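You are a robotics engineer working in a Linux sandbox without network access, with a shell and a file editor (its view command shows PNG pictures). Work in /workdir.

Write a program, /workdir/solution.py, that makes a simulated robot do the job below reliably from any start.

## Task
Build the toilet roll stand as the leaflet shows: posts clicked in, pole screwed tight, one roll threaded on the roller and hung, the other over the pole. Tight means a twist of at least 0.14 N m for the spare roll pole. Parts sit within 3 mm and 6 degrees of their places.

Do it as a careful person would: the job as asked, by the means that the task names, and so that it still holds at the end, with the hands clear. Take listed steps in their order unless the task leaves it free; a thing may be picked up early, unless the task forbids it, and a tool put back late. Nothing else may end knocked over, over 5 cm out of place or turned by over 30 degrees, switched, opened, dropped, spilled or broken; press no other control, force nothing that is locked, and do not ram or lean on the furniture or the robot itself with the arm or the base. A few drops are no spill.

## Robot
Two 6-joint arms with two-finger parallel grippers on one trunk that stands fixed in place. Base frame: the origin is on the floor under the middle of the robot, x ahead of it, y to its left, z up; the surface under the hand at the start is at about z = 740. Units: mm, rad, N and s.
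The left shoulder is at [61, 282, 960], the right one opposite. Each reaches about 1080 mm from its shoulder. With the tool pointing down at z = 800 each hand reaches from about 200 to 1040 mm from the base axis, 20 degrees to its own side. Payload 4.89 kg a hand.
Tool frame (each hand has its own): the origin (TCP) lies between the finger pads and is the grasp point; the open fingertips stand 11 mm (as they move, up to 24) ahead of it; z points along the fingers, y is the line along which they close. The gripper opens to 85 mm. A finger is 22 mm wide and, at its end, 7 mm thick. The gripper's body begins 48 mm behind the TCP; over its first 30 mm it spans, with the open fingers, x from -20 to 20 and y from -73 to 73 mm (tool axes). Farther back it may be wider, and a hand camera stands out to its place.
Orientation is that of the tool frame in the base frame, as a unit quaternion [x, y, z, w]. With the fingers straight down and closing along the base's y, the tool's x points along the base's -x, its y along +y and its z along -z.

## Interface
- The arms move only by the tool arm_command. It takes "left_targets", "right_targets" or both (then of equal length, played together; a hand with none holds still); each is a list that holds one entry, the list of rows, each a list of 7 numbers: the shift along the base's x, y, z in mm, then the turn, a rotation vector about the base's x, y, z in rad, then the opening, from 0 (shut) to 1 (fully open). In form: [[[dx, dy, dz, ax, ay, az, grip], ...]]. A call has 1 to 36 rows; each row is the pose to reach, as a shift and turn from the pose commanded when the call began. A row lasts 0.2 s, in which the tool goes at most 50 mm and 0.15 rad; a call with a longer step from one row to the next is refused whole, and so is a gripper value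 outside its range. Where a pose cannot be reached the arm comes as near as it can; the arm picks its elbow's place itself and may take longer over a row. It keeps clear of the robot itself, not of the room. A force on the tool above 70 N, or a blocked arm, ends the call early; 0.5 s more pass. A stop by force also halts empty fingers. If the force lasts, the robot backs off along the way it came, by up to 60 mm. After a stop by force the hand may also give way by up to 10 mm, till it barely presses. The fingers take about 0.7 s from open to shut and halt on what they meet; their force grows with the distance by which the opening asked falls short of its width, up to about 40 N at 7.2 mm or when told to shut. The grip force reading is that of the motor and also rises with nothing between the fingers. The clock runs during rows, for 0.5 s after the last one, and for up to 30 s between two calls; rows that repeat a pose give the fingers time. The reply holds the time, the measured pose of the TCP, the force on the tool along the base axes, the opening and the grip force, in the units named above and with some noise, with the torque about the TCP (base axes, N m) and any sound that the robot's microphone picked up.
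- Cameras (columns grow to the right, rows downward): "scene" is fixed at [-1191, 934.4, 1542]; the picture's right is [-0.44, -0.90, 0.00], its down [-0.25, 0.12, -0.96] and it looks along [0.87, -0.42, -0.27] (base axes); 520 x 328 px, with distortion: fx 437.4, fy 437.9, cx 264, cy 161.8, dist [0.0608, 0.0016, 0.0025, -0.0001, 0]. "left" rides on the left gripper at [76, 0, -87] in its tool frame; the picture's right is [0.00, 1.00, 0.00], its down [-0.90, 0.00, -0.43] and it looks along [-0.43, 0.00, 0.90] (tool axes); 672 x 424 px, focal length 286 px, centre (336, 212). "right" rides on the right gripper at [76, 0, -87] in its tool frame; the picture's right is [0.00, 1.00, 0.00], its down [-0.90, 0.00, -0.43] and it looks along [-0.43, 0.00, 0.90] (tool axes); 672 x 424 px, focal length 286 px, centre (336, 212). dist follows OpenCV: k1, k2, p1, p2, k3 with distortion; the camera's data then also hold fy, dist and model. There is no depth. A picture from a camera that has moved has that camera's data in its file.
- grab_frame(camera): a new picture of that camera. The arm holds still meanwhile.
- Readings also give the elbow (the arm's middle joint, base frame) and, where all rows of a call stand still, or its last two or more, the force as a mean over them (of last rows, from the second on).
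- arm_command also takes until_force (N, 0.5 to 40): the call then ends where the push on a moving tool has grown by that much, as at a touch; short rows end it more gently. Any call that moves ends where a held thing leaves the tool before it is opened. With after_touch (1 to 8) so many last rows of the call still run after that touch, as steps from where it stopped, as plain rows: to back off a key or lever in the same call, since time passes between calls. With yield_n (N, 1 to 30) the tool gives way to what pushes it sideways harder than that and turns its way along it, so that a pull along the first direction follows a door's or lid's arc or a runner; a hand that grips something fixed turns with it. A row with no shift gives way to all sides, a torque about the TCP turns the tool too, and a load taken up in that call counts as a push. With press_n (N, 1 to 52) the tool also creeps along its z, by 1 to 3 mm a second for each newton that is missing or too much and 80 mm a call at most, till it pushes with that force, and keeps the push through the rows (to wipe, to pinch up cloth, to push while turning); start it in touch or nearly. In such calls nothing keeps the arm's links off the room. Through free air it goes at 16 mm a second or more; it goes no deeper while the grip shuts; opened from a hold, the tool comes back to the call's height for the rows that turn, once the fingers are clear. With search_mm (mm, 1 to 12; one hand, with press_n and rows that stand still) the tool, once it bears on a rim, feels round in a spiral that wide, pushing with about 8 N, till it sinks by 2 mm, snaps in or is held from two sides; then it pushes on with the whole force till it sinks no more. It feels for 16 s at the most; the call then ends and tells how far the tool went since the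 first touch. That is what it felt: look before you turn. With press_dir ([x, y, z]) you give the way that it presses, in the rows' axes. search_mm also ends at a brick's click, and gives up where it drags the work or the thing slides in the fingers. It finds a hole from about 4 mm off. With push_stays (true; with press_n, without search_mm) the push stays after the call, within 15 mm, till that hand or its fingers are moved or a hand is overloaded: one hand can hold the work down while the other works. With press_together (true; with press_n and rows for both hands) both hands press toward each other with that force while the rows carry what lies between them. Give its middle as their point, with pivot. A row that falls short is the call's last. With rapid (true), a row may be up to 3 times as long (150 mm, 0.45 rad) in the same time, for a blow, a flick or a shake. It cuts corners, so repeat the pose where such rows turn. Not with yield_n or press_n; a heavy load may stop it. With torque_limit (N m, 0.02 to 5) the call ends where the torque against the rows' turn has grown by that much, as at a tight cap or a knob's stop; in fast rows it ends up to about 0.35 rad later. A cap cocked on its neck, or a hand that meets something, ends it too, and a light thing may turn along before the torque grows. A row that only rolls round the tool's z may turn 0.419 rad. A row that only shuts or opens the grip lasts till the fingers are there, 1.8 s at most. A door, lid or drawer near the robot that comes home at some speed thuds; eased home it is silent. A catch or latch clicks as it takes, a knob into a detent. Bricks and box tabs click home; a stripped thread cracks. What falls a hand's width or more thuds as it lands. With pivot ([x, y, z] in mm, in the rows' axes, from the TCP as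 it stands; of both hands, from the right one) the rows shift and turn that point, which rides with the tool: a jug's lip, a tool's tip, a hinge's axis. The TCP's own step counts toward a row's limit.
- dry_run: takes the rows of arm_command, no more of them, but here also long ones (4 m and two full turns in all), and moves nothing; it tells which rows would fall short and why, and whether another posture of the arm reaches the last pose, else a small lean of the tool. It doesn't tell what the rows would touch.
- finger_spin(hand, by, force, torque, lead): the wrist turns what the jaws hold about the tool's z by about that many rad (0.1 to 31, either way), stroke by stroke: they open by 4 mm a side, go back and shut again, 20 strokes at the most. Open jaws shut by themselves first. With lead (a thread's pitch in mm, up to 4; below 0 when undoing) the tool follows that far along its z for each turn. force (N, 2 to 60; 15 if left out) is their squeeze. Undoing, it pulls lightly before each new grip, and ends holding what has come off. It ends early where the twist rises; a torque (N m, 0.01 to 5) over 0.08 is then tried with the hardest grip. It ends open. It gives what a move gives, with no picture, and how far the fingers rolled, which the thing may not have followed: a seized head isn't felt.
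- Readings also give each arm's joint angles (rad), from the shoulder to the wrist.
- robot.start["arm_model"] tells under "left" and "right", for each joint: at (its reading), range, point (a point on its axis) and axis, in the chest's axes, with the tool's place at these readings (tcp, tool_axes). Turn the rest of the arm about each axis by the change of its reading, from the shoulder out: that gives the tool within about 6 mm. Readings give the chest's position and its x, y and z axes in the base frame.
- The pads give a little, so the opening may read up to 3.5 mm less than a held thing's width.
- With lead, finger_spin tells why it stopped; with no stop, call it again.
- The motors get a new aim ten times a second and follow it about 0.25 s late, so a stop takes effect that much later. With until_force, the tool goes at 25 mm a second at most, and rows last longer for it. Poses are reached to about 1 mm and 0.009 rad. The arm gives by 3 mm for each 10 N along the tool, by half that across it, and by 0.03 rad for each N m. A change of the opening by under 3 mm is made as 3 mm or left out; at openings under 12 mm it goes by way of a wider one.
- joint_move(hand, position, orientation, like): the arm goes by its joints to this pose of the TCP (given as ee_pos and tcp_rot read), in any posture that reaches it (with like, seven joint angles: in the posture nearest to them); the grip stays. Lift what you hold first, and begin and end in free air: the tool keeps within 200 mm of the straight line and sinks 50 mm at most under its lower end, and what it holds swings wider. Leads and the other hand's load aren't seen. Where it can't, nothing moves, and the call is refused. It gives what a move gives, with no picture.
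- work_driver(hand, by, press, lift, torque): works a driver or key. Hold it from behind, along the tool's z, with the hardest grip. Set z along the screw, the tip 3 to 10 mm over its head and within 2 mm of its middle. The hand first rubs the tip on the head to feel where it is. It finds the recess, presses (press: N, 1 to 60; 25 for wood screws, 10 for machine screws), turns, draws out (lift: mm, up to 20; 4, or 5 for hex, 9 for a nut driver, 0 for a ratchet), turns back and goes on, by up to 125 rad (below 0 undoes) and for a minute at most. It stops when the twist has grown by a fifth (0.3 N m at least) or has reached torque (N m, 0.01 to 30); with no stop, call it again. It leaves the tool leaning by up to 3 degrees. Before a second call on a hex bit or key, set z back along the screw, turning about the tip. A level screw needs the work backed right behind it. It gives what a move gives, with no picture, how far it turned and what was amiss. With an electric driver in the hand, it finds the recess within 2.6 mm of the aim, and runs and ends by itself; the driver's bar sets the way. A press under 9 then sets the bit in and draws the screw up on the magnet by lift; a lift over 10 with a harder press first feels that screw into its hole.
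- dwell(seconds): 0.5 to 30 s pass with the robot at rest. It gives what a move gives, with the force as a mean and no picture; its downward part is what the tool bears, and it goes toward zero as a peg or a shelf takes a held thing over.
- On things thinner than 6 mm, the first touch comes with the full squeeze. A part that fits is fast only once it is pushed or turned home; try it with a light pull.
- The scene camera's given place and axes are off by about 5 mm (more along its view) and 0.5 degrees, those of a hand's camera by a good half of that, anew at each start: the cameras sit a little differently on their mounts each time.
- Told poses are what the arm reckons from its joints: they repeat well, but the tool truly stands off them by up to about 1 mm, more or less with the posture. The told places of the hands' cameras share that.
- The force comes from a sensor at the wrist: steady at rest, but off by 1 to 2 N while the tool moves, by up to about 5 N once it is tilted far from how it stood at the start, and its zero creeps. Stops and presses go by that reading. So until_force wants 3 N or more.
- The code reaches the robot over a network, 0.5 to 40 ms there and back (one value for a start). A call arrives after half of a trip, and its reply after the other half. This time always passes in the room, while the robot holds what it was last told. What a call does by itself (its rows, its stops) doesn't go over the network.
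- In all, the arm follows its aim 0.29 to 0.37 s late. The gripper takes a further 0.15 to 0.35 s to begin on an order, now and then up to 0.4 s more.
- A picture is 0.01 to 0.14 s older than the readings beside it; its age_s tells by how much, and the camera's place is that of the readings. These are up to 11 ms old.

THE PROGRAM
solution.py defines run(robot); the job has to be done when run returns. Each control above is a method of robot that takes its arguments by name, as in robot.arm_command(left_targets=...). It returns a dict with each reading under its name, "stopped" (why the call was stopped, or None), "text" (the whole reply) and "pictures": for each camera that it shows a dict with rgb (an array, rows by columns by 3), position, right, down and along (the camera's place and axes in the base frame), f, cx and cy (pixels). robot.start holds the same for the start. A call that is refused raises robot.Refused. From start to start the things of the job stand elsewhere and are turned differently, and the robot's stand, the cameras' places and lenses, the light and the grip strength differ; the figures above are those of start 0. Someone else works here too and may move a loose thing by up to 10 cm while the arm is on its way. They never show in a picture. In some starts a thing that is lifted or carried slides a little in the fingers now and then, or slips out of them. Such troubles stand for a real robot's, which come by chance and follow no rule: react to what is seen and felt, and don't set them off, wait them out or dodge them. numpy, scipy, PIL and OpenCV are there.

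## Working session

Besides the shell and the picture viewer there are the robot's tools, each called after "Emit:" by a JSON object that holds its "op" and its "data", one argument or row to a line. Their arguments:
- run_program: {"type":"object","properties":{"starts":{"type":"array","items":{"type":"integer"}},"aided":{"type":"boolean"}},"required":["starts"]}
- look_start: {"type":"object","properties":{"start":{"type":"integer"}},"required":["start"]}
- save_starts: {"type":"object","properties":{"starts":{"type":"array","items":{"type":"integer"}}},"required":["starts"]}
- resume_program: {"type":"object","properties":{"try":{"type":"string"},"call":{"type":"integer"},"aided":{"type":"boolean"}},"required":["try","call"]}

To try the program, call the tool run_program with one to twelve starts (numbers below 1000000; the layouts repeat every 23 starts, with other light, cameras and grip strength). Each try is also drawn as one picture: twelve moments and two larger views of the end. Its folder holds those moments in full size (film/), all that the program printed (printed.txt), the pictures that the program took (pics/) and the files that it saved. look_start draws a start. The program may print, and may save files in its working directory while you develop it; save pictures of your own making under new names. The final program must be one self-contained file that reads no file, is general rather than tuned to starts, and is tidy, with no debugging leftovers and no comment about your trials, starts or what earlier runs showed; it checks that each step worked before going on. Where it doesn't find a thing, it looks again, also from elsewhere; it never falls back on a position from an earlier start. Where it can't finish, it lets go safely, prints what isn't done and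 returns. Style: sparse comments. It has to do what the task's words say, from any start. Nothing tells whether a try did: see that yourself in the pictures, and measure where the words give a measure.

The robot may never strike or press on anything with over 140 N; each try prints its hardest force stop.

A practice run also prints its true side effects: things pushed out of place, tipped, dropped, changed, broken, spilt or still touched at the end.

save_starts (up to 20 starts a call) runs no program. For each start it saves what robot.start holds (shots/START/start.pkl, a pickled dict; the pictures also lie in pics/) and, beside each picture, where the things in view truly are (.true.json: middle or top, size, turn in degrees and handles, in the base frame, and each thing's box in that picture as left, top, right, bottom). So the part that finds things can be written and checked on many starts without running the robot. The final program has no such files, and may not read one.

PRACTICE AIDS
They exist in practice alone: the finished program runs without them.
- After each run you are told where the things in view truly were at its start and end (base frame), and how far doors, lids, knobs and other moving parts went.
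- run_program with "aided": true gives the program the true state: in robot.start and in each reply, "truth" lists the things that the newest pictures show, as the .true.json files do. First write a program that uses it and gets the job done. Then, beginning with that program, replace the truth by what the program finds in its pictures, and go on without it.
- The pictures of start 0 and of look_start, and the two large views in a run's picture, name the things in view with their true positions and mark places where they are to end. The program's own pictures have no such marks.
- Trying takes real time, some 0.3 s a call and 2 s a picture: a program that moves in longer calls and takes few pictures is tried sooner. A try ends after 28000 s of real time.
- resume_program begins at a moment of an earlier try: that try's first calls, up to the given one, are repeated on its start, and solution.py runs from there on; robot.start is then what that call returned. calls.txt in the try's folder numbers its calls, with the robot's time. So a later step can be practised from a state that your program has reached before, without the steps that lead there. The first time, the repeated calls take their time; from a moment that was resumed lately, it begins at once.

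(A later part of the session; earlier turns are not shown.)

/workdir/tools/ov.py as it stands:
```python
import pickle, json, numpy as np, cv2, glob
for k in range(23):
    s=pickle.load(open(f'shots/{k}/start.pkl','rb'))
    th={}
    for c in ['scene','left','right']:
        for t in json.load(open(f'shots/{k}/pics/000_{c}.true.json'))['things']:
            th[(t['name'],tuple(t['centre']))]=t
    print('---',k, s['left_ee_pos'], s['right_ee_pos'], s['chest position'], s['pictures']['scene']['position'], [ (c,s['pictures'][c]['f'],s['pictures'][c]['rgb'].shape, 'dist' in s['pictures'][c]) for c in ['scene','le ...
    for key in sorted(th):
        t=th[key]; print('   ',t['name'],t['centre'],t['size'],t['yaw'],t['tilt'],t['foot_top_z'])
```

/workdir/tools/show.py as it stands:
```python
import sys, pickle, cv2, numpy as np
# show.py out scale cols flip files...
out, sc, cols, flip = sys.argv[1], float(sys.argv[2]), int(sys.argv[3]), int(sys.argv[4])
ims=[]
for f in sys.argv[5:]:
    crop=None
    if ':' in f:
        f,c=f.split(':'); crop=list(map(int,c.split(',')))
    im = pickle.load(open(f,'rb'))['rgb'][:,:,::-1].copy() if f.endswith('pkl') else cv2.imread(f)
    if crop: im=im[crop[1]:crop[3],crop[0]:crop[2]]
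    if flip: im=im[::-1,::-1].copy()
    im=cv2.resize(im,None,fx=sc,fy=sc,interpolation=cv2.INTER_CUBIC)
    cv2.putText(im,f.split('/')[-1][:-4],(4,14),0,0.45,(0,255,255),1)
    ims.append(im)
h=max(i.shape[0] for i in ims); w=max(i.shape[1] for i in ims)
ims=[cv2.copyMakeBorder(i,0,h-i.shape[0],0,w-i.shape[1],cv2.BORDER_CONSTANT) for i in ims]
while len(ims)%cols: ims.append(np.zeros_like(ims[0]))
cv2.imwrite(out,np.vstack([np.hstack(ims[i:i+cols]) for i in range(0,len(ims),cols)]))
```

View /workdir/v/a.png

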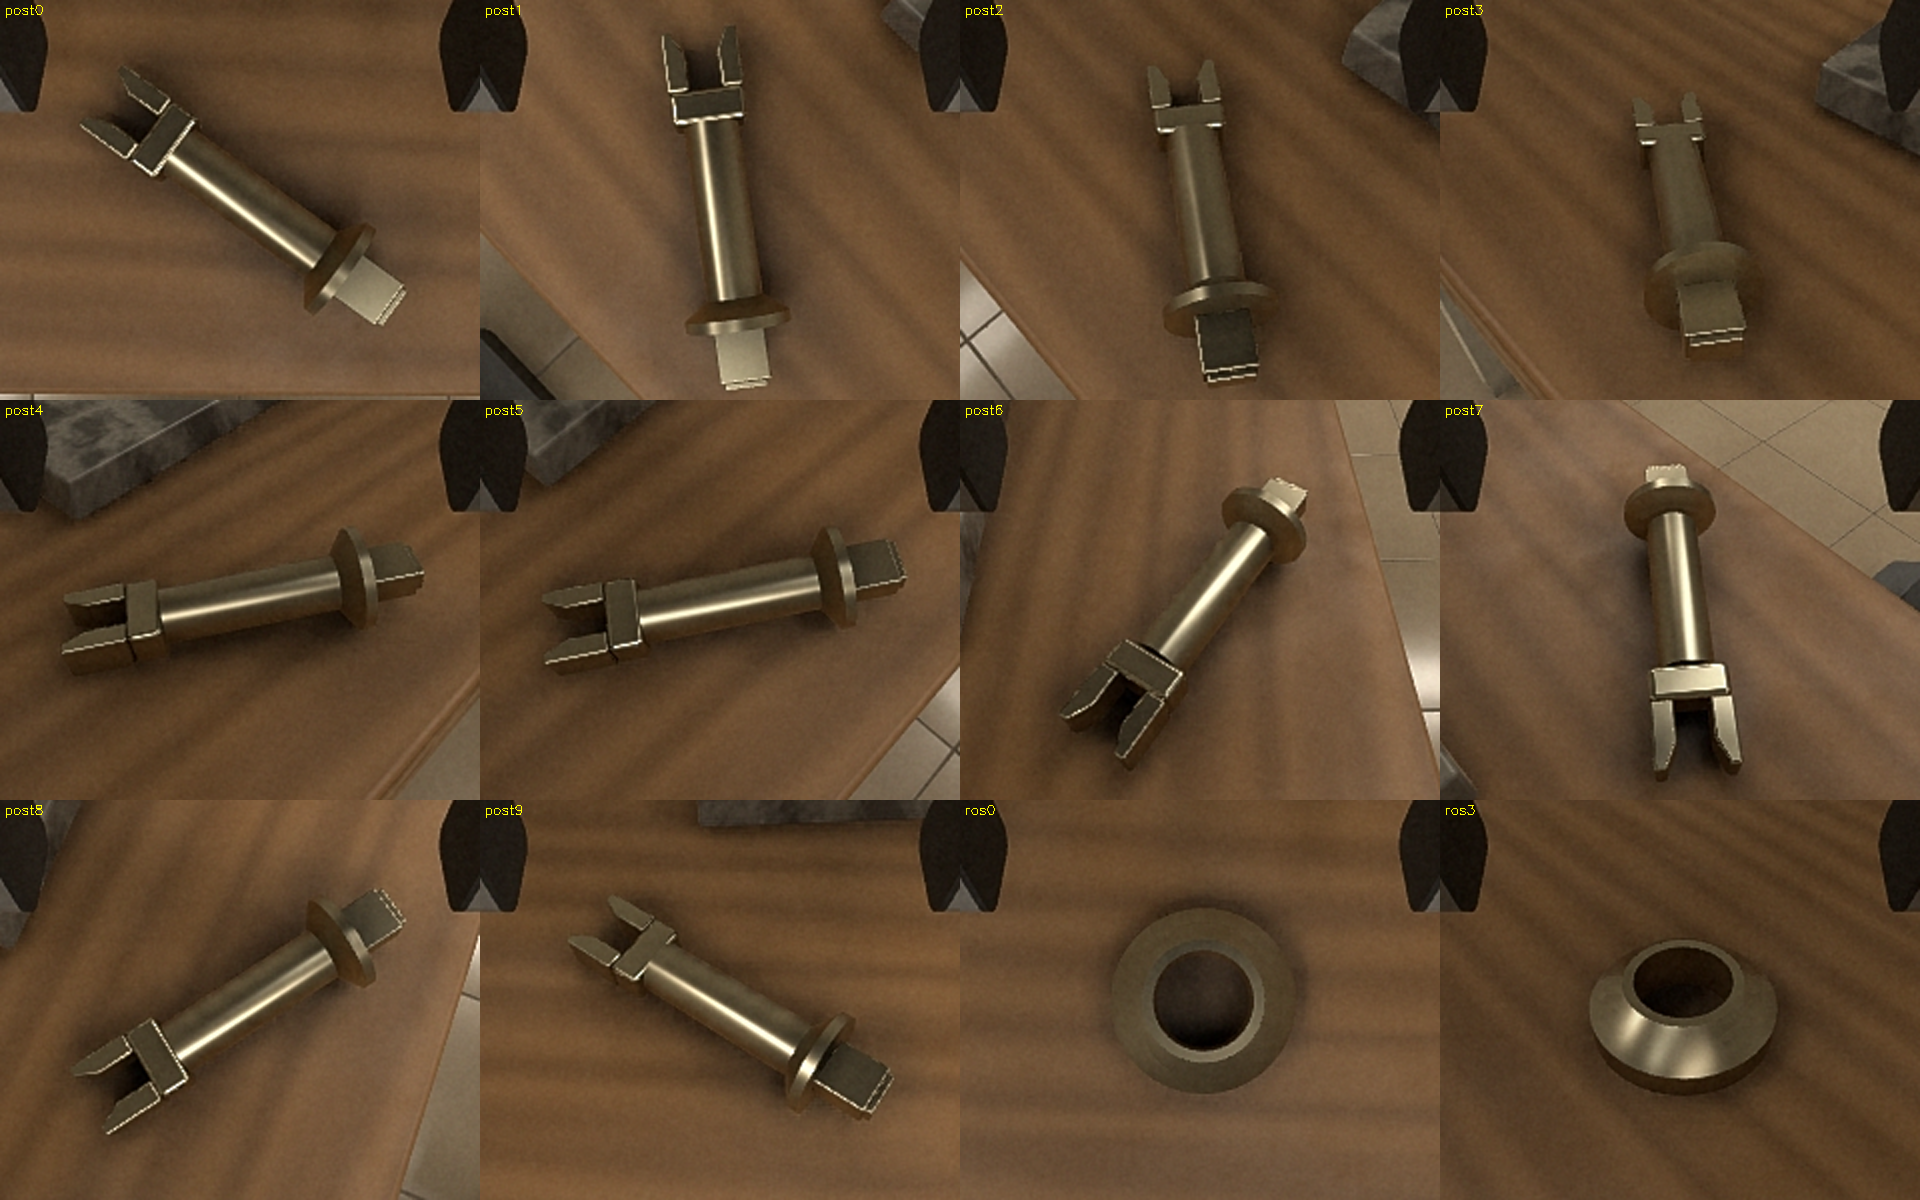

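```bash
cd /workdir; d=runs/005_start9; c=186,102,486,322; python3 tools/show.py v/a.png 1.6 4 1 $(for i in sock1 sock2 sock3 stud0 stud2 roller0 roller2 rest0 rest1 roll0 roll1 rack0; do echo $d/$i.pkl:$c; done);  python3 tools/show.py v/b.png 2 2 1 $d/pole0.pkl:186,20,486,404 $d/pole1.pkl:186,20,486,404
```

```text
(no output)
```

View /workdir/v/a.png

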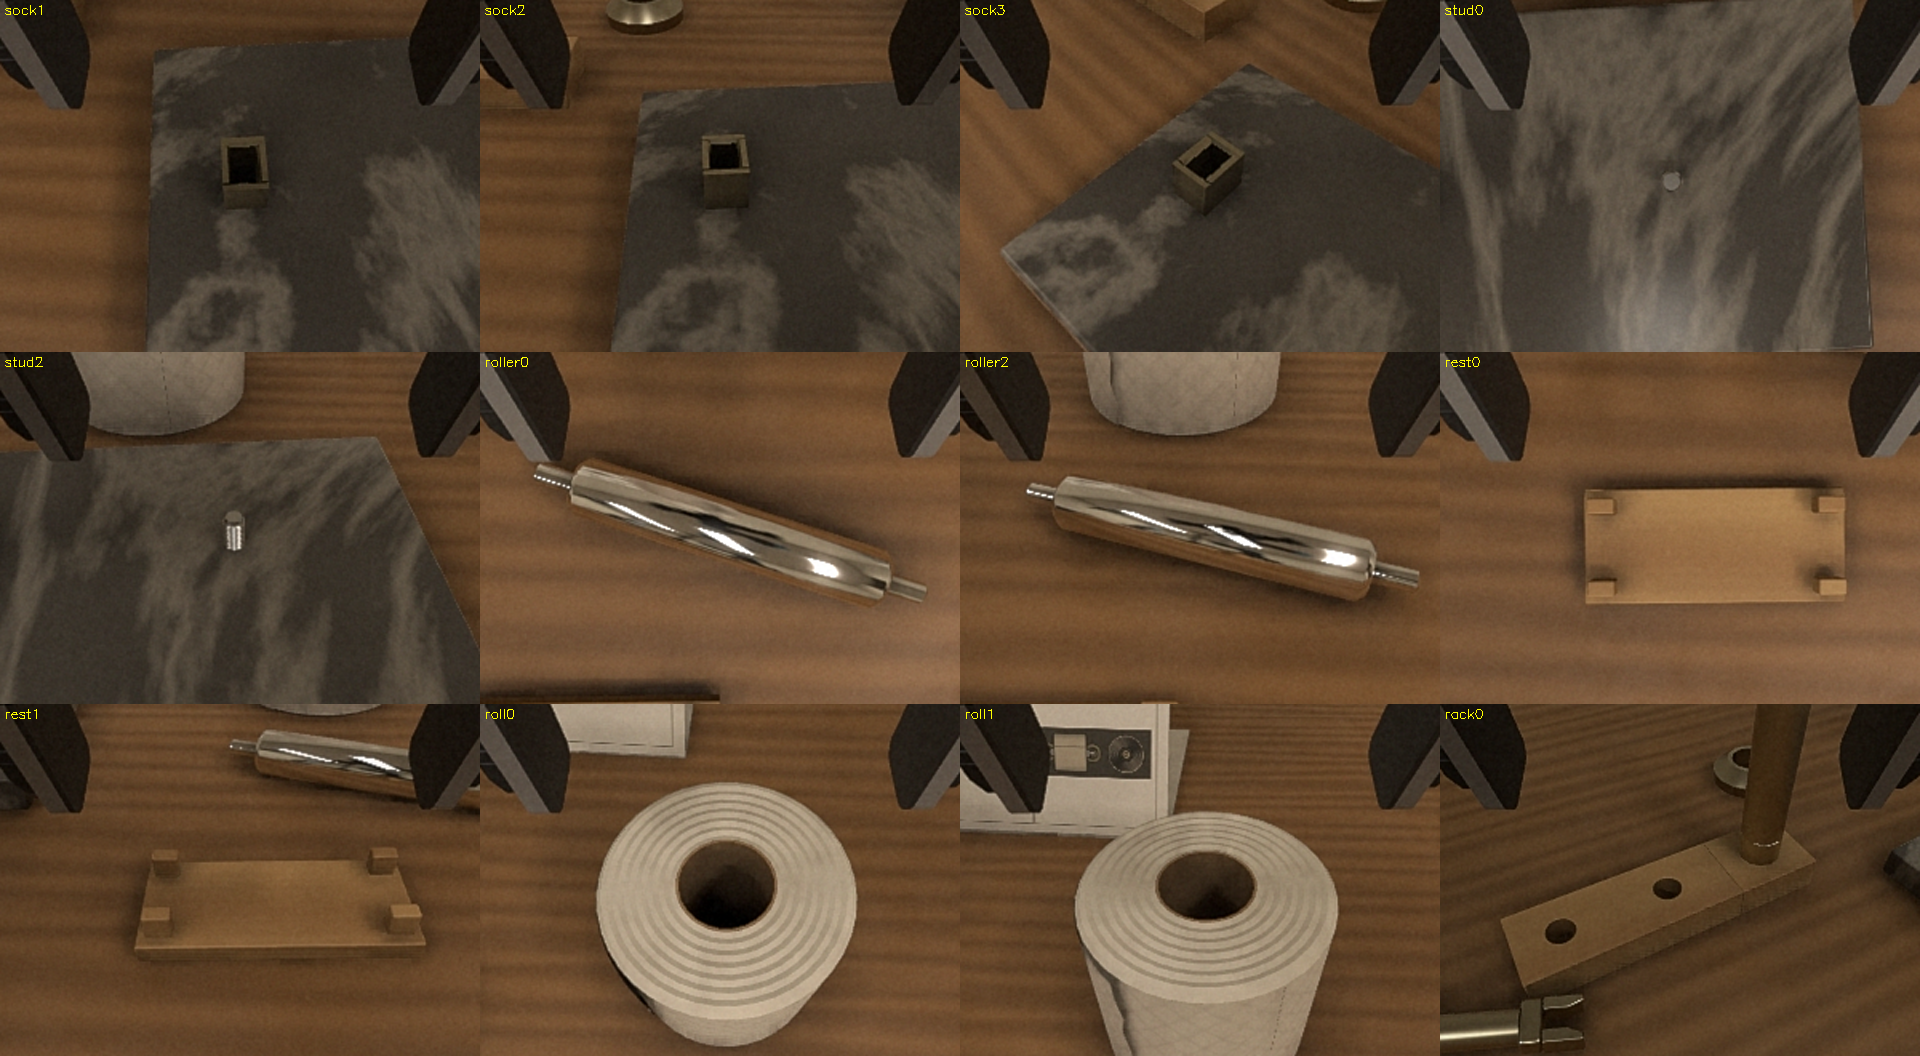

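View /workdir/v/b.png

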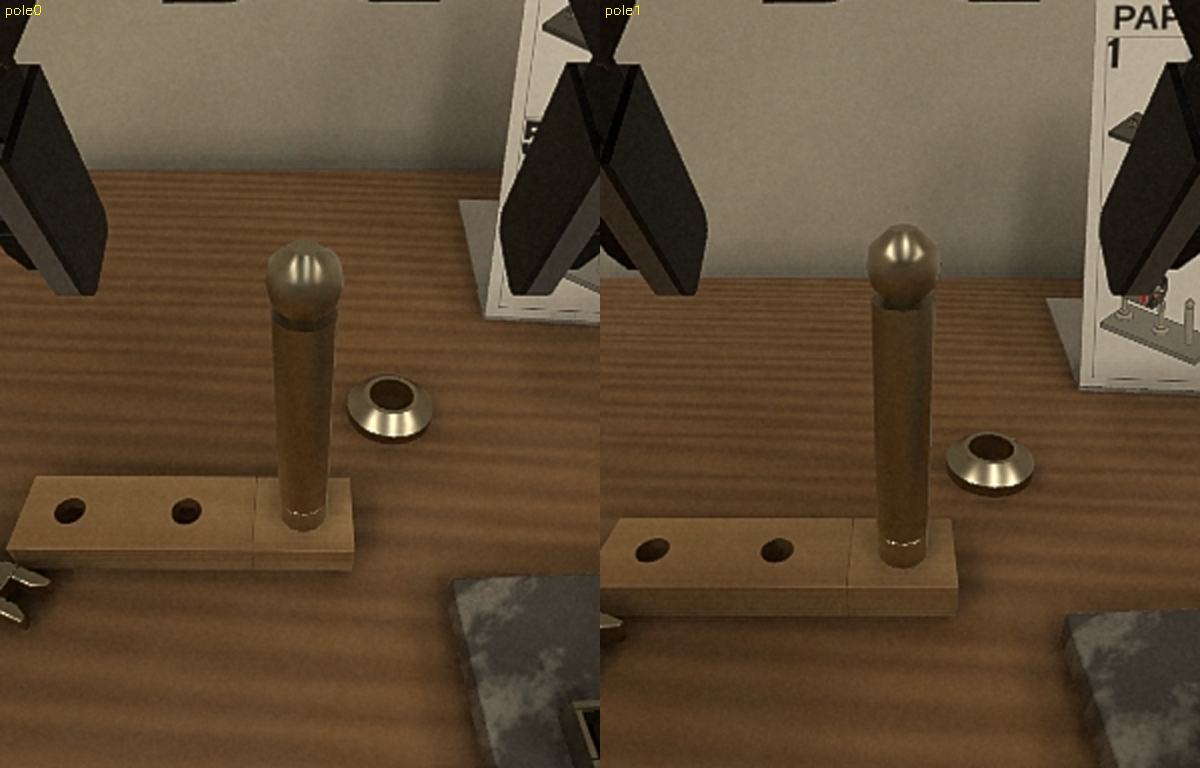

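```bash
cd /workdir; cat > tools/ba.py <<'E'
import pickle, glob, sys, numpy as np, cv2
from scipy.spatial.transform import Rotation as Rot
from scipy.optimize import least_squares
np.set_printoptions(precision=3,suppress=True,linewidth=150)
def load(f):
    p=pickle.load(open(f,'rb')); p['C']=np.array(p['position'],float); p['M']=np.array([p['right'],p['down'],p['along']],float).T
    u,_,vt=np.linalg.svd(p['M']); p['M']=u@vt
    return p
def cam(p,x): return p['C']+p['M']@x[:3], p['M']@Rot.from_rotvec(x[3:6]).as_matrix(), p['f']*(1+(x[6] if len(x)>6 else 0))
def rays(p,x,uv):
    C,M,f=cam(p,x); d=np.c_[(uv[:,0]-p['cx'])/f,(uv[:,1]-p['cy'])/f,np.ones(len(uv))]@M.T
    return C,d
def proj(p,x,P):
    C,M,f=cam(p,x); q=(np.asarray(P,float)-C)@M
    return np.stack([p['cx']+f*q[...,0]/q[...,2],p['cy']+f*q[...,1]/q[...,2]],-1)
def ortho(p,x,c,z,half=120,res=0.5,yaw=0):
    g=np.arange(-half,half,res); X,Y=np.meshgrid(g,-g)
    cs,sn=np.cos(yaw),np.sin(yaw)
    uv=proj(p,x,np.stack([c[0]+cs*X-sn*Y,c[1]+sn*X+cs*Y,X*0+z],-1)).astype(np.float32)
    return cv2.remap(p['rgb'],uv[...,0],uv[...,1],cv2.INTER_CUBIC),uv
def calib(ps,nf=7):
    sift=cv2.SIFT_create(contrastThreshold=0.006); F=[]
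    for p in ps:
        C,d=rays(p,np.zeros(6),np.array([[336.,200]])); c=C+d[0]*(750-C[2])/d[0,2]
        im,uv=ortho(p,np.zeros(6),c,750,250,0.7)
        m=((uv[...,0]>3)&(uv[...,0]<668)&(uv[...,1]>3)&(uv[...,1]<400)&((uv[...,1]<245)|(abs(uv[...,0]-336)<85))).astype(np.uint8)
        k,de=sift.detectAndCompute(cv2.cvtColor(im,cv2.COLOR_RGB2GRAY),cv2.erode(m,np.ones((15,15))))
        xy=np.array([q.pt for q in k],np.float32)-0.25
        pu=cv2.remap(uv,xy[:,0:1],xy[:,1:2],cv2.INTER_LINEAR)[:,0].astype(float)
        C,d=rays(p,np.zeros(6),pu); F.append((pu,de,(C+d*((750-C[2])/d[:,2:3]))))
    pairs=[]
    for i in range(len(ps)):
        for j in range(i):
            ms=[m for m,n in cv2.BFMatcher().knnMatch(F[i][1],F[j][1],k=2) if m.distance<0.7*n.distance and np.linalg.norm(F[i][2][m.queryIdx]-F[j][2][m.trainIdx])<15]
            if len(ms)>4: pairs.append((i,j,F[i][0][[m.queryIdx for m in ms]],F[j][0][[m.trainIdx for m in ms]]))
    def res(x,full=False):
        o=[];zs=[]
        for i,j,a,b in pairs:
            C1,d1=rays(ps[i],x[:nf],a); C2,d2=rays(ps[j],x[:nf],b)
            e=[((C1+d1*((z-C1[2])/d1[:,2:3]))-(C2+d2*((z-C2[2])/d2[:,2:3])))[:,:2] for z in (x[7],x[8])]
            k=np.linalg.norm(e[0],axis=1)<np.linalg.norm(e[1],axis=1)
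            o.append(np.where(k[:,None],e[0],e[1]).ravel())
        return np.concatenate(o)
    x=np.r_[np.zeros(7),740,760]
    for s in (3,1,0.3):
        r=least_squares(res,x,loss='cauchy',f_scale=s,x_scale=[1,1,1,.005,.005,.005,.005,1,1]); x=r.x
    print(len(pairs),len(r.fun),np.median(abs(r.fun)),x[:3],np.degrees(x[3:6]),x[6:])
    return x[:nf]
if __name__=='__main__':
    d='runs/005_start9/'
    out={}
    for h,pats in (('left',['post','ros','pole','rack']),('right',['sock','stud','roller','rest','roll?.'])):
        ps=[load(f) for f in sorted(set(sum([glob.glob(d+p+'*pkl') for p in pats],[])))]
        calib(ps,7); out[h]=calib(ps,6)
    pickle.dump(out,open('v/cal9.pkl','wb'))
E
python3 tools/ba.py
```

```text
54 2272 0.37328141849679497 [-0.152  0.748 -1.41 ] [-0.159  0.441 -0.08 ] [  0.003 739.978 759.371]
54 2272 0.3728028192111381 [-0.141  0.871 -0.887] [-0.119  0.436 -0.074] [1630.623  740.044  759.388]
28 2608 0.34160190473441077 [3.168 1.672 2.004] [-0.016  0.038  0.674] [ -0.002 741.281 761.165]
28 2608 0.3436420818423471 [3.055 1.661 1.65 ] [-0.021  0.075  0.667] [-485.963  741.25   761.15 ]
```

```bash
cd /workdir; cat > tools/meas.py <<'E'
import sys; sys.path.insert(0,'tools')
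from ba import *
cal=pickle.load(open('v/cal9.pkl','rb')); d='runs/005_start9/'
def plane(p,x,o,u,v,ur,vr,res=0.125,grid=10):
    U,V=np.meshgrid(np.arange(ur[0],ur[1],res),np.arange(vr[1],vr[0],-res))
    uv=proj(p,x,np.array(o)+U[...,None]*np.array(u)+V[...,None]*np.array(v)).astype(np.float32)
    im=cv2.remap(p['rgb'],uv[...,0],uv[...,1],cv2.INTER_CUBIC)[:,:,::-1]
    im=np.clip((im/255.)**0.7*300,0,255).astype(np.uint8).copy()
    ov=im.copy()
    for a in range(int(np.ceil(ur[0]/grid))*grid,int(ur[1]),grid):
        X=int(round((a-ur[0])/res)); cv2.line(ov,(X,0),(X,im.shape[0]),(255,255,0),1); cv2.putText(im,str(a),(X+2,12),0,0.4,(255,255,255),1)
    for a in range(int(np.ceil(vr[0]/grid))*grid,int(vr[1]),grid):
        Y=int(round((vr[1]-a)/res)); cv2.line(ov,(0,Y),(im.shape[1],Y),(255,255,0),1); cv2.putText(im,str(a),(2,Y-2),0,0.4,(255,255,255),1)
    return cv2.addWeighted(im,0.7,ov,0.3,0)
def stack(ims,h=False):
    if h:
        H=max(i.shape[0] for i in ims); return np.hstack([cv2.copyMakeBorder(i,0,H-i.shape[0],0,4,0) for i in ims])
    W=max(i.shape[1] for i in ims); return np.vstack([cv2.copyMakeBorder(i,0,4,0,W-i.shape[1],0) for i in ims])
if __name__=='__main__':
    y=np.radians(54); u=np.array([np.cos(y),np.sin(y),0]); v=np.array([-u[1],u[0],0]); t=np.radians(6)
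    ua=u*np.cos(t)-np.array([0,0,np.sin(t)]); w=np.cross(ua,v)
    o=np.array([631,-24,751.])
    a=plane(load(d+'post0.pkl'),cal['left'],o+w*5,ua,v,(-60,60),(-20,20))
    b=plane(load(d+'post4.pkl'),cal['left'],o+v*10,ua,w,(-60,60),(-20,20))
    y=np.radians(-87); u=np.array([np.cos(y),np.sin(y),0]); v=np.array([-u[1],u[0],0])
    c=plane(load(d+'sock1.pkl'),cal['right'],[783,-187,779],u,v,(-170,-120),(-20,20))
    e=plane(load(d+'stud0.pkl'),cal['right'],[783,-187,775],u,v,(85,125),(-20,20))
    f=plane(load(d+'stud2.pkl'),cal['right'],np.array([783,-187,761])+u*105,u,[0,0,1],(-20,20),(-10,30))
    g=plane(load(d+'ros3.pkl'),cal['left'],[655,183,740],[-np.sin(.8),np.cos(.8),0],[0,0,1],(-35,35),(-20,30))
    h=plane(load(d+'ros0.pkl'),cal['left'],[655,183,756],[1,0,0],[0,1,0],(-30,30),(-30,30))
    y=np.radians(71); u=np.array([np.cos(y),np.sin(y),0]); v=np.array([-u[1],u[0],0])
    r=plane(load(d+'roller0.pkl'),cal['right'],[741,-535,752.5],u,v,(-80,80),(-15,15))
    k=plane(load(d+'roll0.pkl'),cal['right'],[876,-524,843],[1,0,0],[0,1,0],(-60,60),(-60,60),0.25)
    pl=plane(load(d+'pole1.pkl'),cal['left'],[880,60,740],[0,-1,0],[0,0,1],(-25,25),(0,185),0.16)
    cv2.imwrite('v/a.png',stack([stack([stack([a,f],1),stack([b,c],1),r,stack([g,h,k],1)]),pl],1))
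E
python3 tools/meas.py
```

```text
(no output)
```

View /workdir/v/a.png

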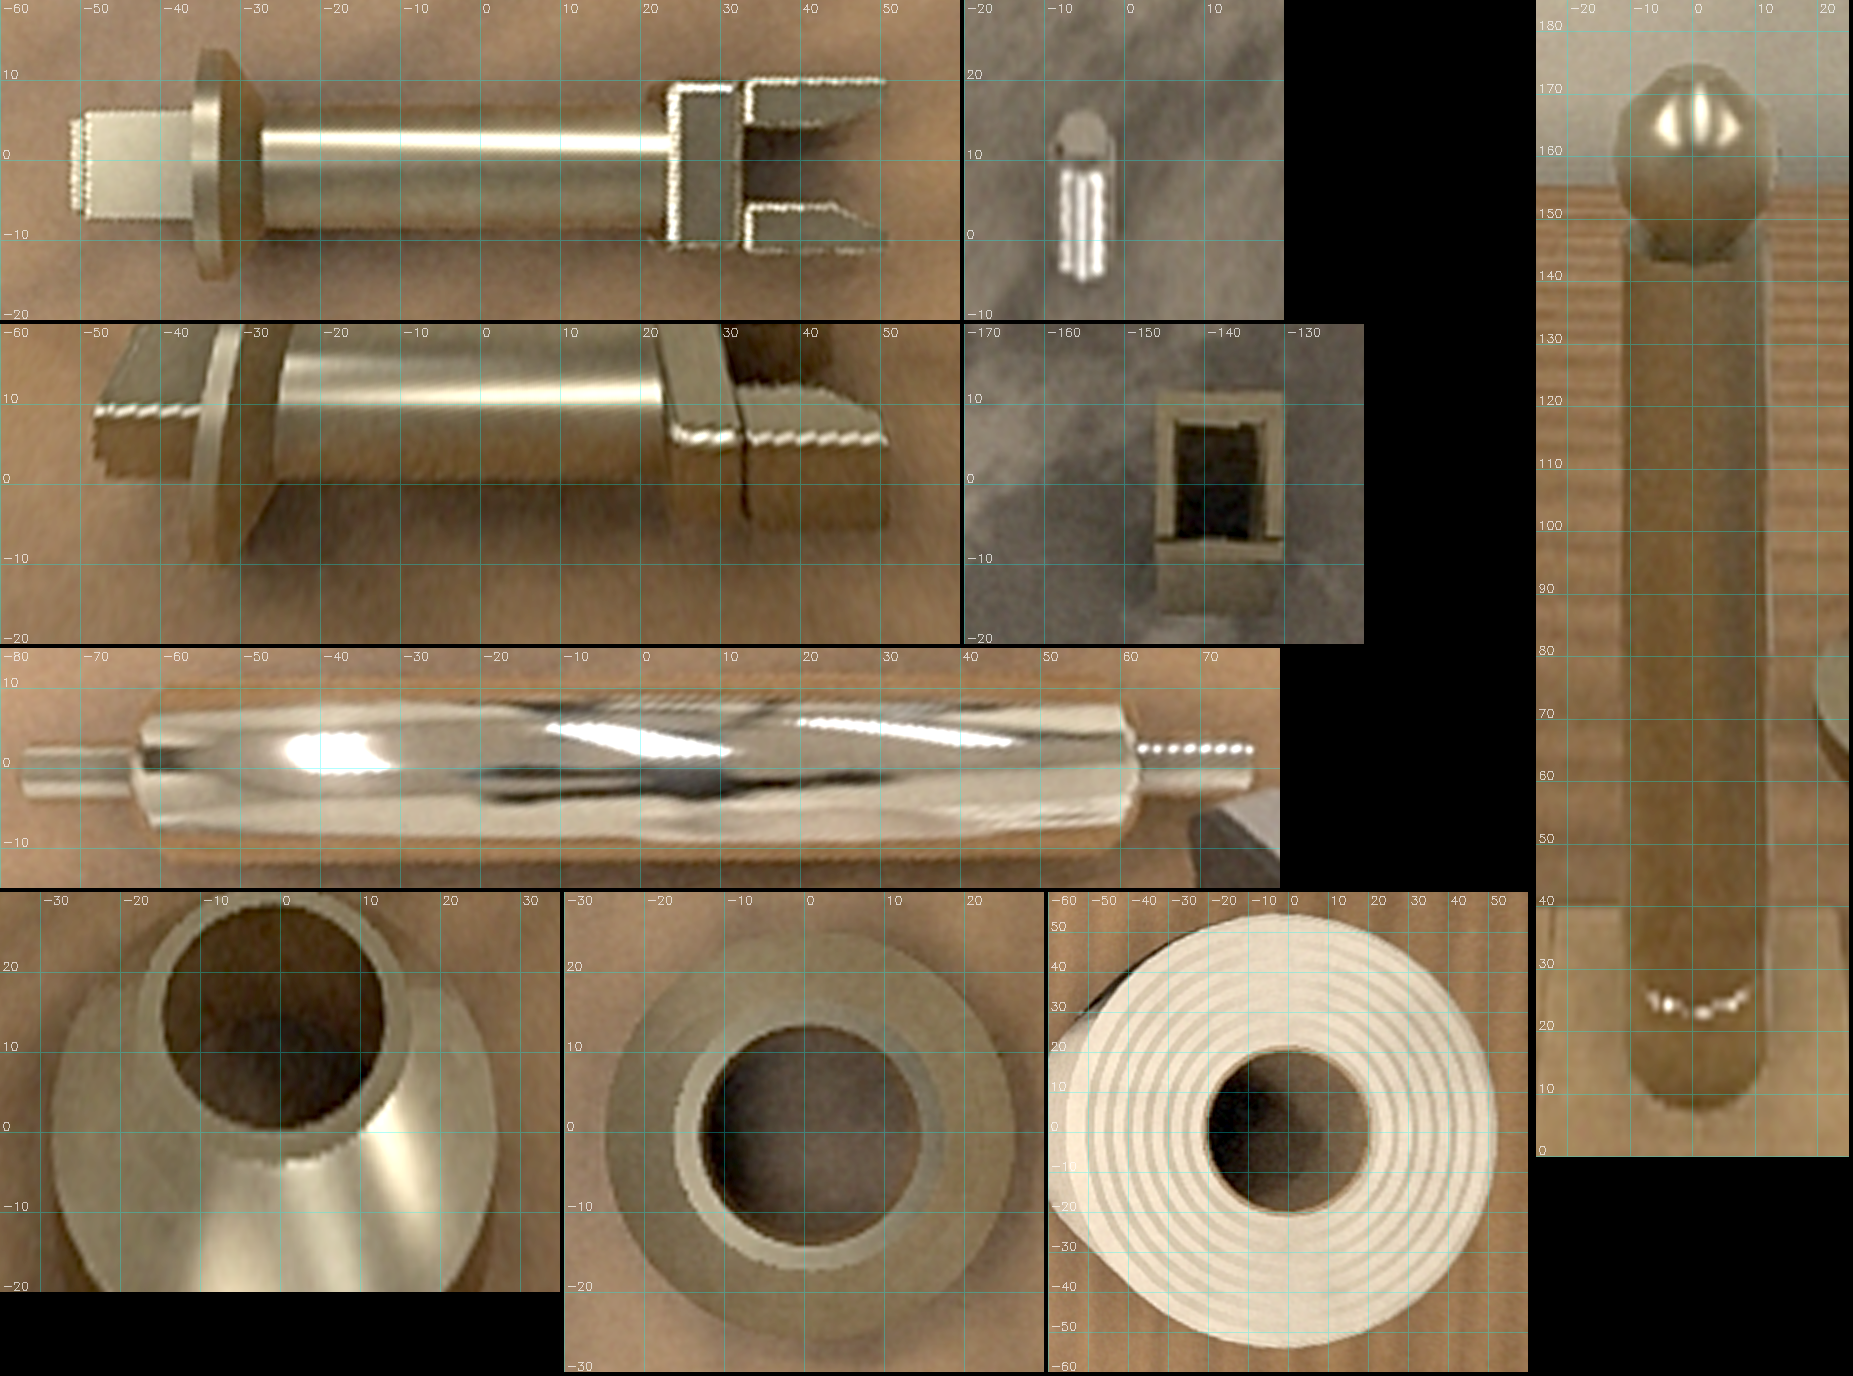

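```bash
cd /workdir
cat > tools/lib0.py <<'E'
import numpy as np, cv2, pickle
from scipy.spatial.transform import Rotation as Rot
np.set_printoptions(precision=2, suppress=True, linewidth=150)
def rot(axis, a):
    axis = np.array(axis, float)
    return Rot.from_rotvec(axis / np.linalg.norm(axis) * a).as_matrix()
DOWN = np.diag([-1., 1., -1.])
def down(yaw=0., pitch=0.):
    return rot([0,0,1], yaw) @ rot([0,1,0], -pitch) @ DOWN
def tip(w): return 11 - 43.04 + np.sqrt(57.15**2 - (w/2 - 4.9)**2)
def ax(a): return np.array([np.cos(a), np.sin(a), 0])
class Bot:
    def __init__(s, robot):
        s.r = robot; s.last = robot.start; s.grip = {h: (1. if robot.start[h+'_grip_width'] > 84 else robot.start[h+'_grip_width']/85. if robot.start[h+'_grip_force'] < 5 else 0.) for h in ('left','right')}
        s.cmd = {h: (s.pos(h), s.R(h)) for h in s.grip}
    def pos(s, h): return np.array(s.last[h + '_ee_pos'], float)
    def R(s, h): return Rot.from_quat(s.last[h + '_tcp_rot']).as_matrix()
    def sync(s, h): s.cmd[h] = (s.pos(h), s.R(h))
    def say(s, h, tag=''):
        L = s.last
        extra = [l for l in L['text'].split('\n') if not l.startswith(('time_s','left_','right_','chest','head','truth')) and 'joints allow' not in l]
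        print(tag, 't', L['time_s'], s.pos(h), 'err', s.pos(h) - s.cmd[h][0], np.degrees(Rot.from_matrix(s.R(h) @ s.cmd[h][1].T).as_rotvec()), 'F', L[h+'_contact_force'], 'T', L[h+'_wrist_torque'], 'w', L[h+'_grip_width'], L[h+'_grip_force'], extra or '')
    def move(s, h, p=None, R=None, grip=None, step=45., astep=0.14, hold=0, tag=None, **kw):
        if grip is not None: s.grip[h] = min(1., grip / 85.)
        while True:
            p0, R0 = s.cmd[h]
            d = np.zeros(3) if p is None else np.array(p, float) - p0
            w = np.zeros(3) if R is None else Rot.from_matrix(R @ R0.T).as_rotvec()
            n = max(1, int(np.ceil(max(np.linalg.norm(d) / step, np.linalg.norm(w) / astep))))
            m = min(n, 36 - hold)
            rows = [[*(d * i / n), *(w * i / n), s.grip[h]] for i in range(1, m + 1)]
            rows += [rows[-1]] * hold
            s.last = s.r.arm_command(**{h + '_targets': [[list(map(float, r)) for r in rows]]}, **kw)
            s.cmd[h] = (p0 + d * m / n, Rot.from_rotvec(w * m / n).as_matrix() @ R0)
            if tag is not None or s.last['stopped']: s.say(h, tag or '')
            if s.last['stopped'] or 'press_n' in kw or 'yield_n' in kw or 'out of reach' in s.last['text']: s.sync(h)
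            if m == n or s.last['stopped']: return s.last
    def by(s, h, d, **kw): return s.move(h, s.cmd[h][0] + d, **kw)
    def dwell(s, t, h, tag='dwell'):
        s.last = s.r.dwell(seconds=t); s.say(h, tag)
    def shot(s, cam, name=None):
        r = s.r.grab_frame(camera=cam)
        p = r['pictures'][cam]; s.truth = r.get('truth')
        if name:
            pickle.dump(dict(p, truth=r.get('truth'), state={k:v for k,v in s.last.items() if k not in ('pictures',)}), open(name + '.pkl', 'wb'))
        return p
    def tell(s, name, cam='scene'):
        s.shot(cam)
        o = [t for t in s.truth if name in t['name']]
        for t in o: print('   TRUE', t['name'], t['centre'], t['yaw'], t['tilt'])
        return o
    def look(s, h, target, dist, yaw=0., pitch=0., name=None):
        R = down(yaw, pitch)
        cam = np.array(target, float) - dist * (R @ np.array([-0.43, 0, 0.903]))
        s.move(h, cam - R @ np.array([76., 0, -87.]), R)
        return s.shot(h, name)

SIDE = {'left': 1., 'right': -1.}
Z = np.array([0, 0, 1.])
def ik(h, p, R, flip=1):
    s = SIDE[h]
    W = np.array(p, float) - 242. * R[:, 2] - [60, 420 * s, 960]
    r = np.hypot(W[0], W[1])
    if r < 140: return None
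    phi = np.arctan2(W[1], W[0]) + s * np.arcsin(132.7 / r)
    e = np.array([np.cos(phi), np.sin(phi), 0]); n = np.array([-e[1], e[0], 0])
    a = np.cross(R[:, 2], n); sa = np.linalg.norm(a)
    if sa < 0.05: return None
    a = a / sa * flip
    V = W - 100 * a
    u, v = V @ e, V[2]
    c = (u * u + v * v - 425 ** 2 - 392 ** 2) / (2 * 425 * 392)
    if abs(c) > 1: return None
    q4 = np.arccos(c)
    q2 = np.arctan2(u, v) - np.arctan2(392 * np.sin(q4), 425 + 392 * np.cos(q4))
    pitch = np.arctan2(-a[2], a @ e)
    q5 = (q2 + q4 - pitch + 1.3) % (2 * np.pi) - 1.3
    b = np.cross(n, a)
    roll = np.arctan2(R[:, 2] @ n, R[:, 2] @ b)
    q6 = (np.pi / 2 + s * roll + np.pi) % (2 * np.pi) - np.pi
    spin = np.arctan2(R[:, 1] @ a, -R[:, 0] @ a)
    return np.array([-s * phi, q2, 0, q4, q5, q6, -s * spin])
E
cat tools/lib0.py > solution.py; cat >> solution.py <<'E'

def run(robot):
    b = Bot(robot); h = 'right'
    b.move(h, [650, -150, 900], down(), tag='go')
    b.dwell(1, h); b.dwell(1, h)
    for w in (85, 54, 23, 0):
        b.move(h, [650, -150, 775], grip=w, hold=2, tag='w%d' % w)
        b.shot(h, 'fing%d' % w)
        b.by(h, [0, 0, -35], step=1., until_force=4, tag='touch')
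        b.dwell(1, h)
        b.by(h, [0, 0, 15], hold=2, tag='up')
    b.move(h, [650, -150, 850], grip=40)
    b.move(h, [783, -187, 850], down(np.radians(3)))
    b.move(h, [783, -187, 788], hold=2, tag='at socket')
    b.move(h, grip=0, tag='shut')
    b.dwell(1, h)
    for i in range(4):
        b.by(h, [-20, 0, 0], step=4, tag='drag')
    b.dwell(1, h)
    b.move(h, grip=40, tag='open')
    b.by(h, [0, 0, 80])
    b.tell('base')
    h = 'left'
    b.move(h, [655, 183, 850], down(), grip=75)
    b.move(h, [655, 183, 762.5], hold=2, tag='at ros')
    b.move(h, grip=0, tag='shut')
    b.by(h, [0, 0, 50], tag='lift'); b.dwell(2, h); b.shot(h, 'roshold')
    b.tell('rosette')
    s = np.array([703, -187, 0]) - 138 * ax(np.radians(-87))
    t = b.tell('base')[0]; s = np.array(t['centre']) - 138 * ax(np.radians(t['yaw']))
    b.move('right', [600, -400, 1000])
    b.move(h, [s[0], s[1], 812], hold=2); b.shot(h, 'rosover')
    b.move(h, [s[0], s[1], 778], step=2, until_force=4, tag='set')
    b.move(h, grip=70, tag='open')
    b.by(h, [0, 0, 80]); b.shot(h, 'rosset')
    b.tell('rosette')
E
```

```text
(no output)
```

Emit:
{"op": "run_program", "data": {
  "starts": [9],
  "aided": true
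}}

```text
start 9: the program ran to its end; ended at 78 s after 52 calls; force stops 0; side effects: none; picture: runs/006_start9/film.png
truly, at the start (base frame, mm): stand base middle [783.0, -187.0, 759.0], turned -87.0 degrees; post rosette middle [968.0, 5.0, 748.0], turned -30.0 degrees; post rosette middle [655.0, 183.0, 748.0], turned 91.0 degrees; stand roller middle [741.0, -535.0, 751.0], turned 71.0 degrees; fresh toilet roll middle [945.0, -237.0, 791.0], turned -76.0 degrees; fresh toilet roll middle [876.0, -524.0, 791.0], turned 156.0 degrees; cradle post middle [854.0, 233.0, 751.0], turned -110.0 degrees; cradle post middle [631.0, -24.0, 751.0], turned 54.0 degrees; spare roll pole middle [880.0, 60.0, 837.0], turned -90.0 degrees
truly, at the end (base frame, mm): stand base middle [711.0, -190.0, 759.0], turned -87.0 degrees; post rosette middle [968.0, 5.0, 748.0], turned -30.0 degrees; post rosette middle [704.0, -52.0, 768.0], turned 91.0 degrees; stand roller middle [741.0, -535.0, 751.0], turned 71.0 degrees; fresh toilet roll middle [945.0, -237.0, 791.0], turned -76.0 degrees; fresh toilet roll middle [876.0, -524.0, 791.0], turned 156.0 degrees; cradle post middle [854.0, 233.0, 751.0], turned -110.0 degrees; cradle post middle [623.0, -20.0, 751.0], turned 59.0 degrees; spare roll pole middle [880.0, 60.0, 837.0], turned -90.0 degrees
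t 39.2 [ 649.8 -149.8  779.6] err [-0.2  0.1  0.5] [ 0.11  0.   -0.  ] F [-0.1, -0.2, -0.5] T [0.02, -0.02, 0.0] w 0.0 31.8 
at socket t 43.9 [ 783.4 -187.3  787.8] err [ 0.4 -0.3 -0.2] [-0.11 -0.12 -0.36] F [-0.1, -0.2, 0.2] T [0.04, -0.01, 0.0] w 40.0 0.1 
shut t 45.3 [ 783.1 -185.   788. ] err [0.1 2.  0. ] [ 0.12 -0.23 -0.14] F [1.0, 5.0, 0.0] T [0.05, -0.22, 0.0] w 15.7 42.8 
dwell t 46.9 [ 783.1 -185.   788. ] err [0.1 2.  0. ] [ 0.24 -0.34 -0.14] F [1.5, 5.0, 0.1] T [0.11, 0.21, 0.01] w 15.7 42.5 
drag t 48.5 [ 765.5 -187.5  787.3] err [ 2.5 -0.5 -0.7] [-0.09 -0.8  -0.25] F [10.3, 0.7, 0.1] T [0.13, -0.45, 0.0] w 15.7 43.2 
drag t 50.2 [ 745.7 -188.   786.8] err [ 2.7 -1.  -1.2] [-0.1  -0.69 -0.25] F [9.7, 0.1, -0.2] T [-0.12, -0.31, 0.05] w 15.7 42.9 
drag t 51.9 [ 725.5 -188.   786.2] err [ 2.5 -1.  -1.8] [-0.21 -0.69 -0.25] F [8.5, -1.0, -0.5] T [0.04, -0.21, -0.05] w 15.7 43.1 
drag t 53.5 [ 705.6 -188.4  785.7] err [ 2.6 -1.4 -2.3] [-0.21 -0.69 -0.36] F [9.3, -0.7, -1.3] T [0.04, -0.31, 0.01] w 15.7 42.6 
dwell t 55.1 [ 705.5 -188.4  785.7] err [ 2.5 -1.4 -2.3] [-0.21 -0.58 -0.36] F [8.8, -1.3, -1.1] T [0.08, -0.37, -0.01] w 15.7 42.6 
open t 57.0 [ 705.5 -188.4  785.8] err [ 2.5 -1.4 -2.2] [-0.21 -0.58 -0.36] F [0.3, -0.2, 0.1] T [0.03, 0.05, 0.01] w 40.5 0.1 
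   TRUE stand base [711.0, -190.0, 759.0] -87.0 0
at ros t 61.2 [654.9 183.6 761.9] err [-0.1  0.6 -0.6] [ 0.    0.   -0.11] F [0.1, -0.9, -0.7] T [0.14, 0.02, 0.0] w 75.3 0.0 
shut t 63.3 [654.8 183.6 762.1] err [-0.2  0.6 -0.4] [ 0.    0.   -0.11] F [0.4, -0.5, -0.7] T [0.09, 0.06, 0.01] w 54.0 42.8 
lift t 64.4 [654.3 183.5 812.7] err [-0.7  0.5  0.2] [ 0.    0.11 -0.11] F [0.0, -0.5, -1.2] T [0.07, 0.01, -0.03] w 54.0 42.7 
dwell t 66.9 [654.5 183.5 812.6] err [-0.5  0.5  0.1] [ 0.    0.   -0.11] F [0.5, -0.5, -0.9] T [0.07, 0.07, -0.03] w 54.0 43.0 
   TRUE post rosette [968.0, 5.0, 748.0] -30.0 0
   TRUE post rosette [655.0, 183.0, 798.0] 91.0 0
   TRUE stand base [711.0, -190.0, 759.0] -87.0 0
set t 75.5 [703.9 -52.1 782.3] err [0.12 0.09 4.3 ] [ 0.    0.   -0.11] F [0.1, -0.3, 0.1] T [0.03, 0.0, 0.0] w 54.0 42.8 ["stopped in row 17 (left hand): the force on the tool changed by as much as was asked; the commanded pose now lies on the row's line, as far along as the tool got"]
open t 76.8 [703.9 -52.1 782.3] err [0. 0. 0.] [0. 0. 0.] F [0.0, 0.0, -0.4] T [0.01, 0.01, 0.0] w 70.7 0.1 
   TRUE post rosette [968.0, 5.0, 748.0] -30.0 0
   TRUE post rosette [704.0, -52.0, 768.0] 91.0 0
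```

```bash
cd /workdir; head -22 runs/006_start9/printed.txt | cut -c1-230; d=runs/006_start9; python3 tools/show.py v/a.png 1 3 1 $d/fing85.pkl $d/fing23.pkl $d/fing0.pkl $d/roshold.pkl $d/rosover.pkl $d/rosset.pkl
```

```text
go t 2.1 [ 650.1 -149.6  900.2] err [0.1 0.4 0.2] [-0.    0.11  0.11] F [0.2, -0.1, -0.2] T [0.0, 0.04, 0.01] w 85.3 0.1 
dwell t 3.6 [ 650.1 -149.5  900.1] err [0.1 0.5 0.1] [-0.    0.11  0.  ] F [0.2, -0.2, 0.0] T [0.03, 0.03, 0.0] w 85.3 0.1 
dwell t 5.1 [ 650.1 -149.5  900.1] err [0.1 0.5 0.1] [-0.    0.11  0.  ] F [0.2, 0.1, -0.4] T [0.0, 0.03, 0.02] w 85.3 0.1 
w85 t 6.8 [ 650.4 -149.3  775.5] err [0.4 0.7 0.5] [-0.    0.11  0.11] F [-0.1, 0.0, 0.1] T [0.02, -0.01, 0.0] w 85.3 0.2 
touch t 12.9 [ 650.4 -149.3  751.1] err [ 0.4  0.7 11.1] [-0.    0.11  0.11] F [-0.4, 0.5, 0.9] T [-0.1, 0.01, -0.01] w 85.3 0.7 ["stopped in row 28 (right hand): the force on the tool changed by as much as was asked; the commande
dwell t 14.4 [ 650.4 -149.3  751.2] err [0.  0.  0.1] [-0.    0.   -0.11] F [-0.3, 0.2, 0.2] T [-0.06, -0.01, 0.0] w 85.3 0.2 
up t 15.7 [ 650.5 -149.6  765.7] err [ 0.1 -0.3 -0.4] [ 0.11  0.   -0.  ] F [0.0, -0.1, -0.5] T [0.0, 0.0, 0.0] w 85.3 0.1 
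w54 t 17.0 [ 650.2 -150.7  775. ] err [ 0.2 -0.7  0. ] [0. 0. 0.] F [0.0, -0.1, -0.6] T [0.01, 0.0, 0.0] w 54.3 0.2 
touch t 20.9 [ 649.2 -150.3  760.3] err [-0.8 -0.3 20.3] [0. 0. 0.] F [0.2, 0.0, 0.4] T [0.0, 0.03, 0.02] w 54.3 0.0 ["stopped in row 17 (right hand): the force on the tool changed by as much as was asked; the commanded pose now l
dwell t 22.5 [ 649.2 -150.3  760.4] err [0.  0.  0.1] [0. 0. 0.] F [0.1, 0.1, 0.5] T [-0.01, 0.02, 0.02] w 54.3 0.0 
up t 23.7 [ 649.7 -150.4  775.1] err [ 0.5 -0.1 -0.2] [ 0.11  0.   -0.  ] F [-0.4, -0.2, -0.3] T [0.02, -0.05, 0.0] w 54.3 0.1 
w23 t 25.6 [ 650.8 -150.6  775.1] err [ 0.8 -0.6  0.1] [ 0.11  0.   -0.  ] F [-0.2, 0.1, -0.3] T [-0.01, -0.03, 0.0] w 23.2 0.0 
touch t 29.1 [ 650.6 -150.1  764.4] err [ 0.6 -0.1 24.4] [0. 0. 0.] F [-0.1, 0.2, 0.8] T [-0.04, -0.03, 0.01] w 23.2 0.0 ["stopped in row 14 (right hand): the force on the tool changed by as much as was asked; the commanded pose n
dwell t 30.6 [ 650.6 -150.1  764.4] err [0. 0. 0.] [ 0.11  0.   -0.  ] F [-0.2, 0.0, 0.6] T [-0.01, -0.03, 0.01] w 23.2 0.0 
up t 31.9 [ 650.6 -150.6  778.7] err [ 0.  -0.5 -0.7] [ 0.11  0.   -0.  ] F [-0.2, -0.1, -0.6] T [0.02, -0.02, -0.02] w 23.2 0.0 
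w0 t 33.1 [ 649.9 -150.1  774.7] err [-0.1 -0.1 -0.3] [ 0.11  0.   -0.  ] F [-0.1, -0.1, -0.1] T [0.0, -0.02, 0.0] w 0.0 31.8 
touch t 36.4 [ 650.  -149.9  764.1] err [ 0.   0.1 24.1] [0. 0. 0.] F [-0.1, -0.2, 0.1] T [0.02, 0.0, 0.0] w 0.0 31.9 ["stopped in row 13 (right hand): the force on the tool changed by as much as was asked; the commanded pose now 
dwell t 37.9 [ 650.1 -149.9  764.1] err [0.1 0.  0. ] [ 0.11  0.   -0.  ] F [-0.1, -0.2, -0.2] T [0.01, 0.01, 0.01] w 0.0 31.8 
up t 39.2 [ 649.8 -149.8  779.6] err [-0.2  0.1  0.5] [ 0.11  0.   -0.  ] F [-0.1, -0.2, -0.5] T [0.02, -0.02, 0.0] w 0.0 31.8 
at socket t 43.9 [ 783.4 -187.3  787.8] err [ 0.4 -0.3 -0.2] [-0.11 -0.12 -0.36] F [-0.1, -0.2, 0.2] T [0.04, -0.01, 0.0] w 40.0 0.1 
shut t 45.3 [ 783.1 -185.   788. ] err [0.1 2.  0. ] [ 0.12 -0.23 -0.14] F [1.0, 5.0, 0.0] T [0.05, -0.22, 0.0] w 15.7 42.8 
dwell t 46.9 [ 783.1 -185.   788. ] err [0.1 2.  0. ] [ 0.24 -0.34 -0.14] F [1.5, 5.0, 0.1] T [0.11, 0.21, 0.01] w 15.7 42.5 
```

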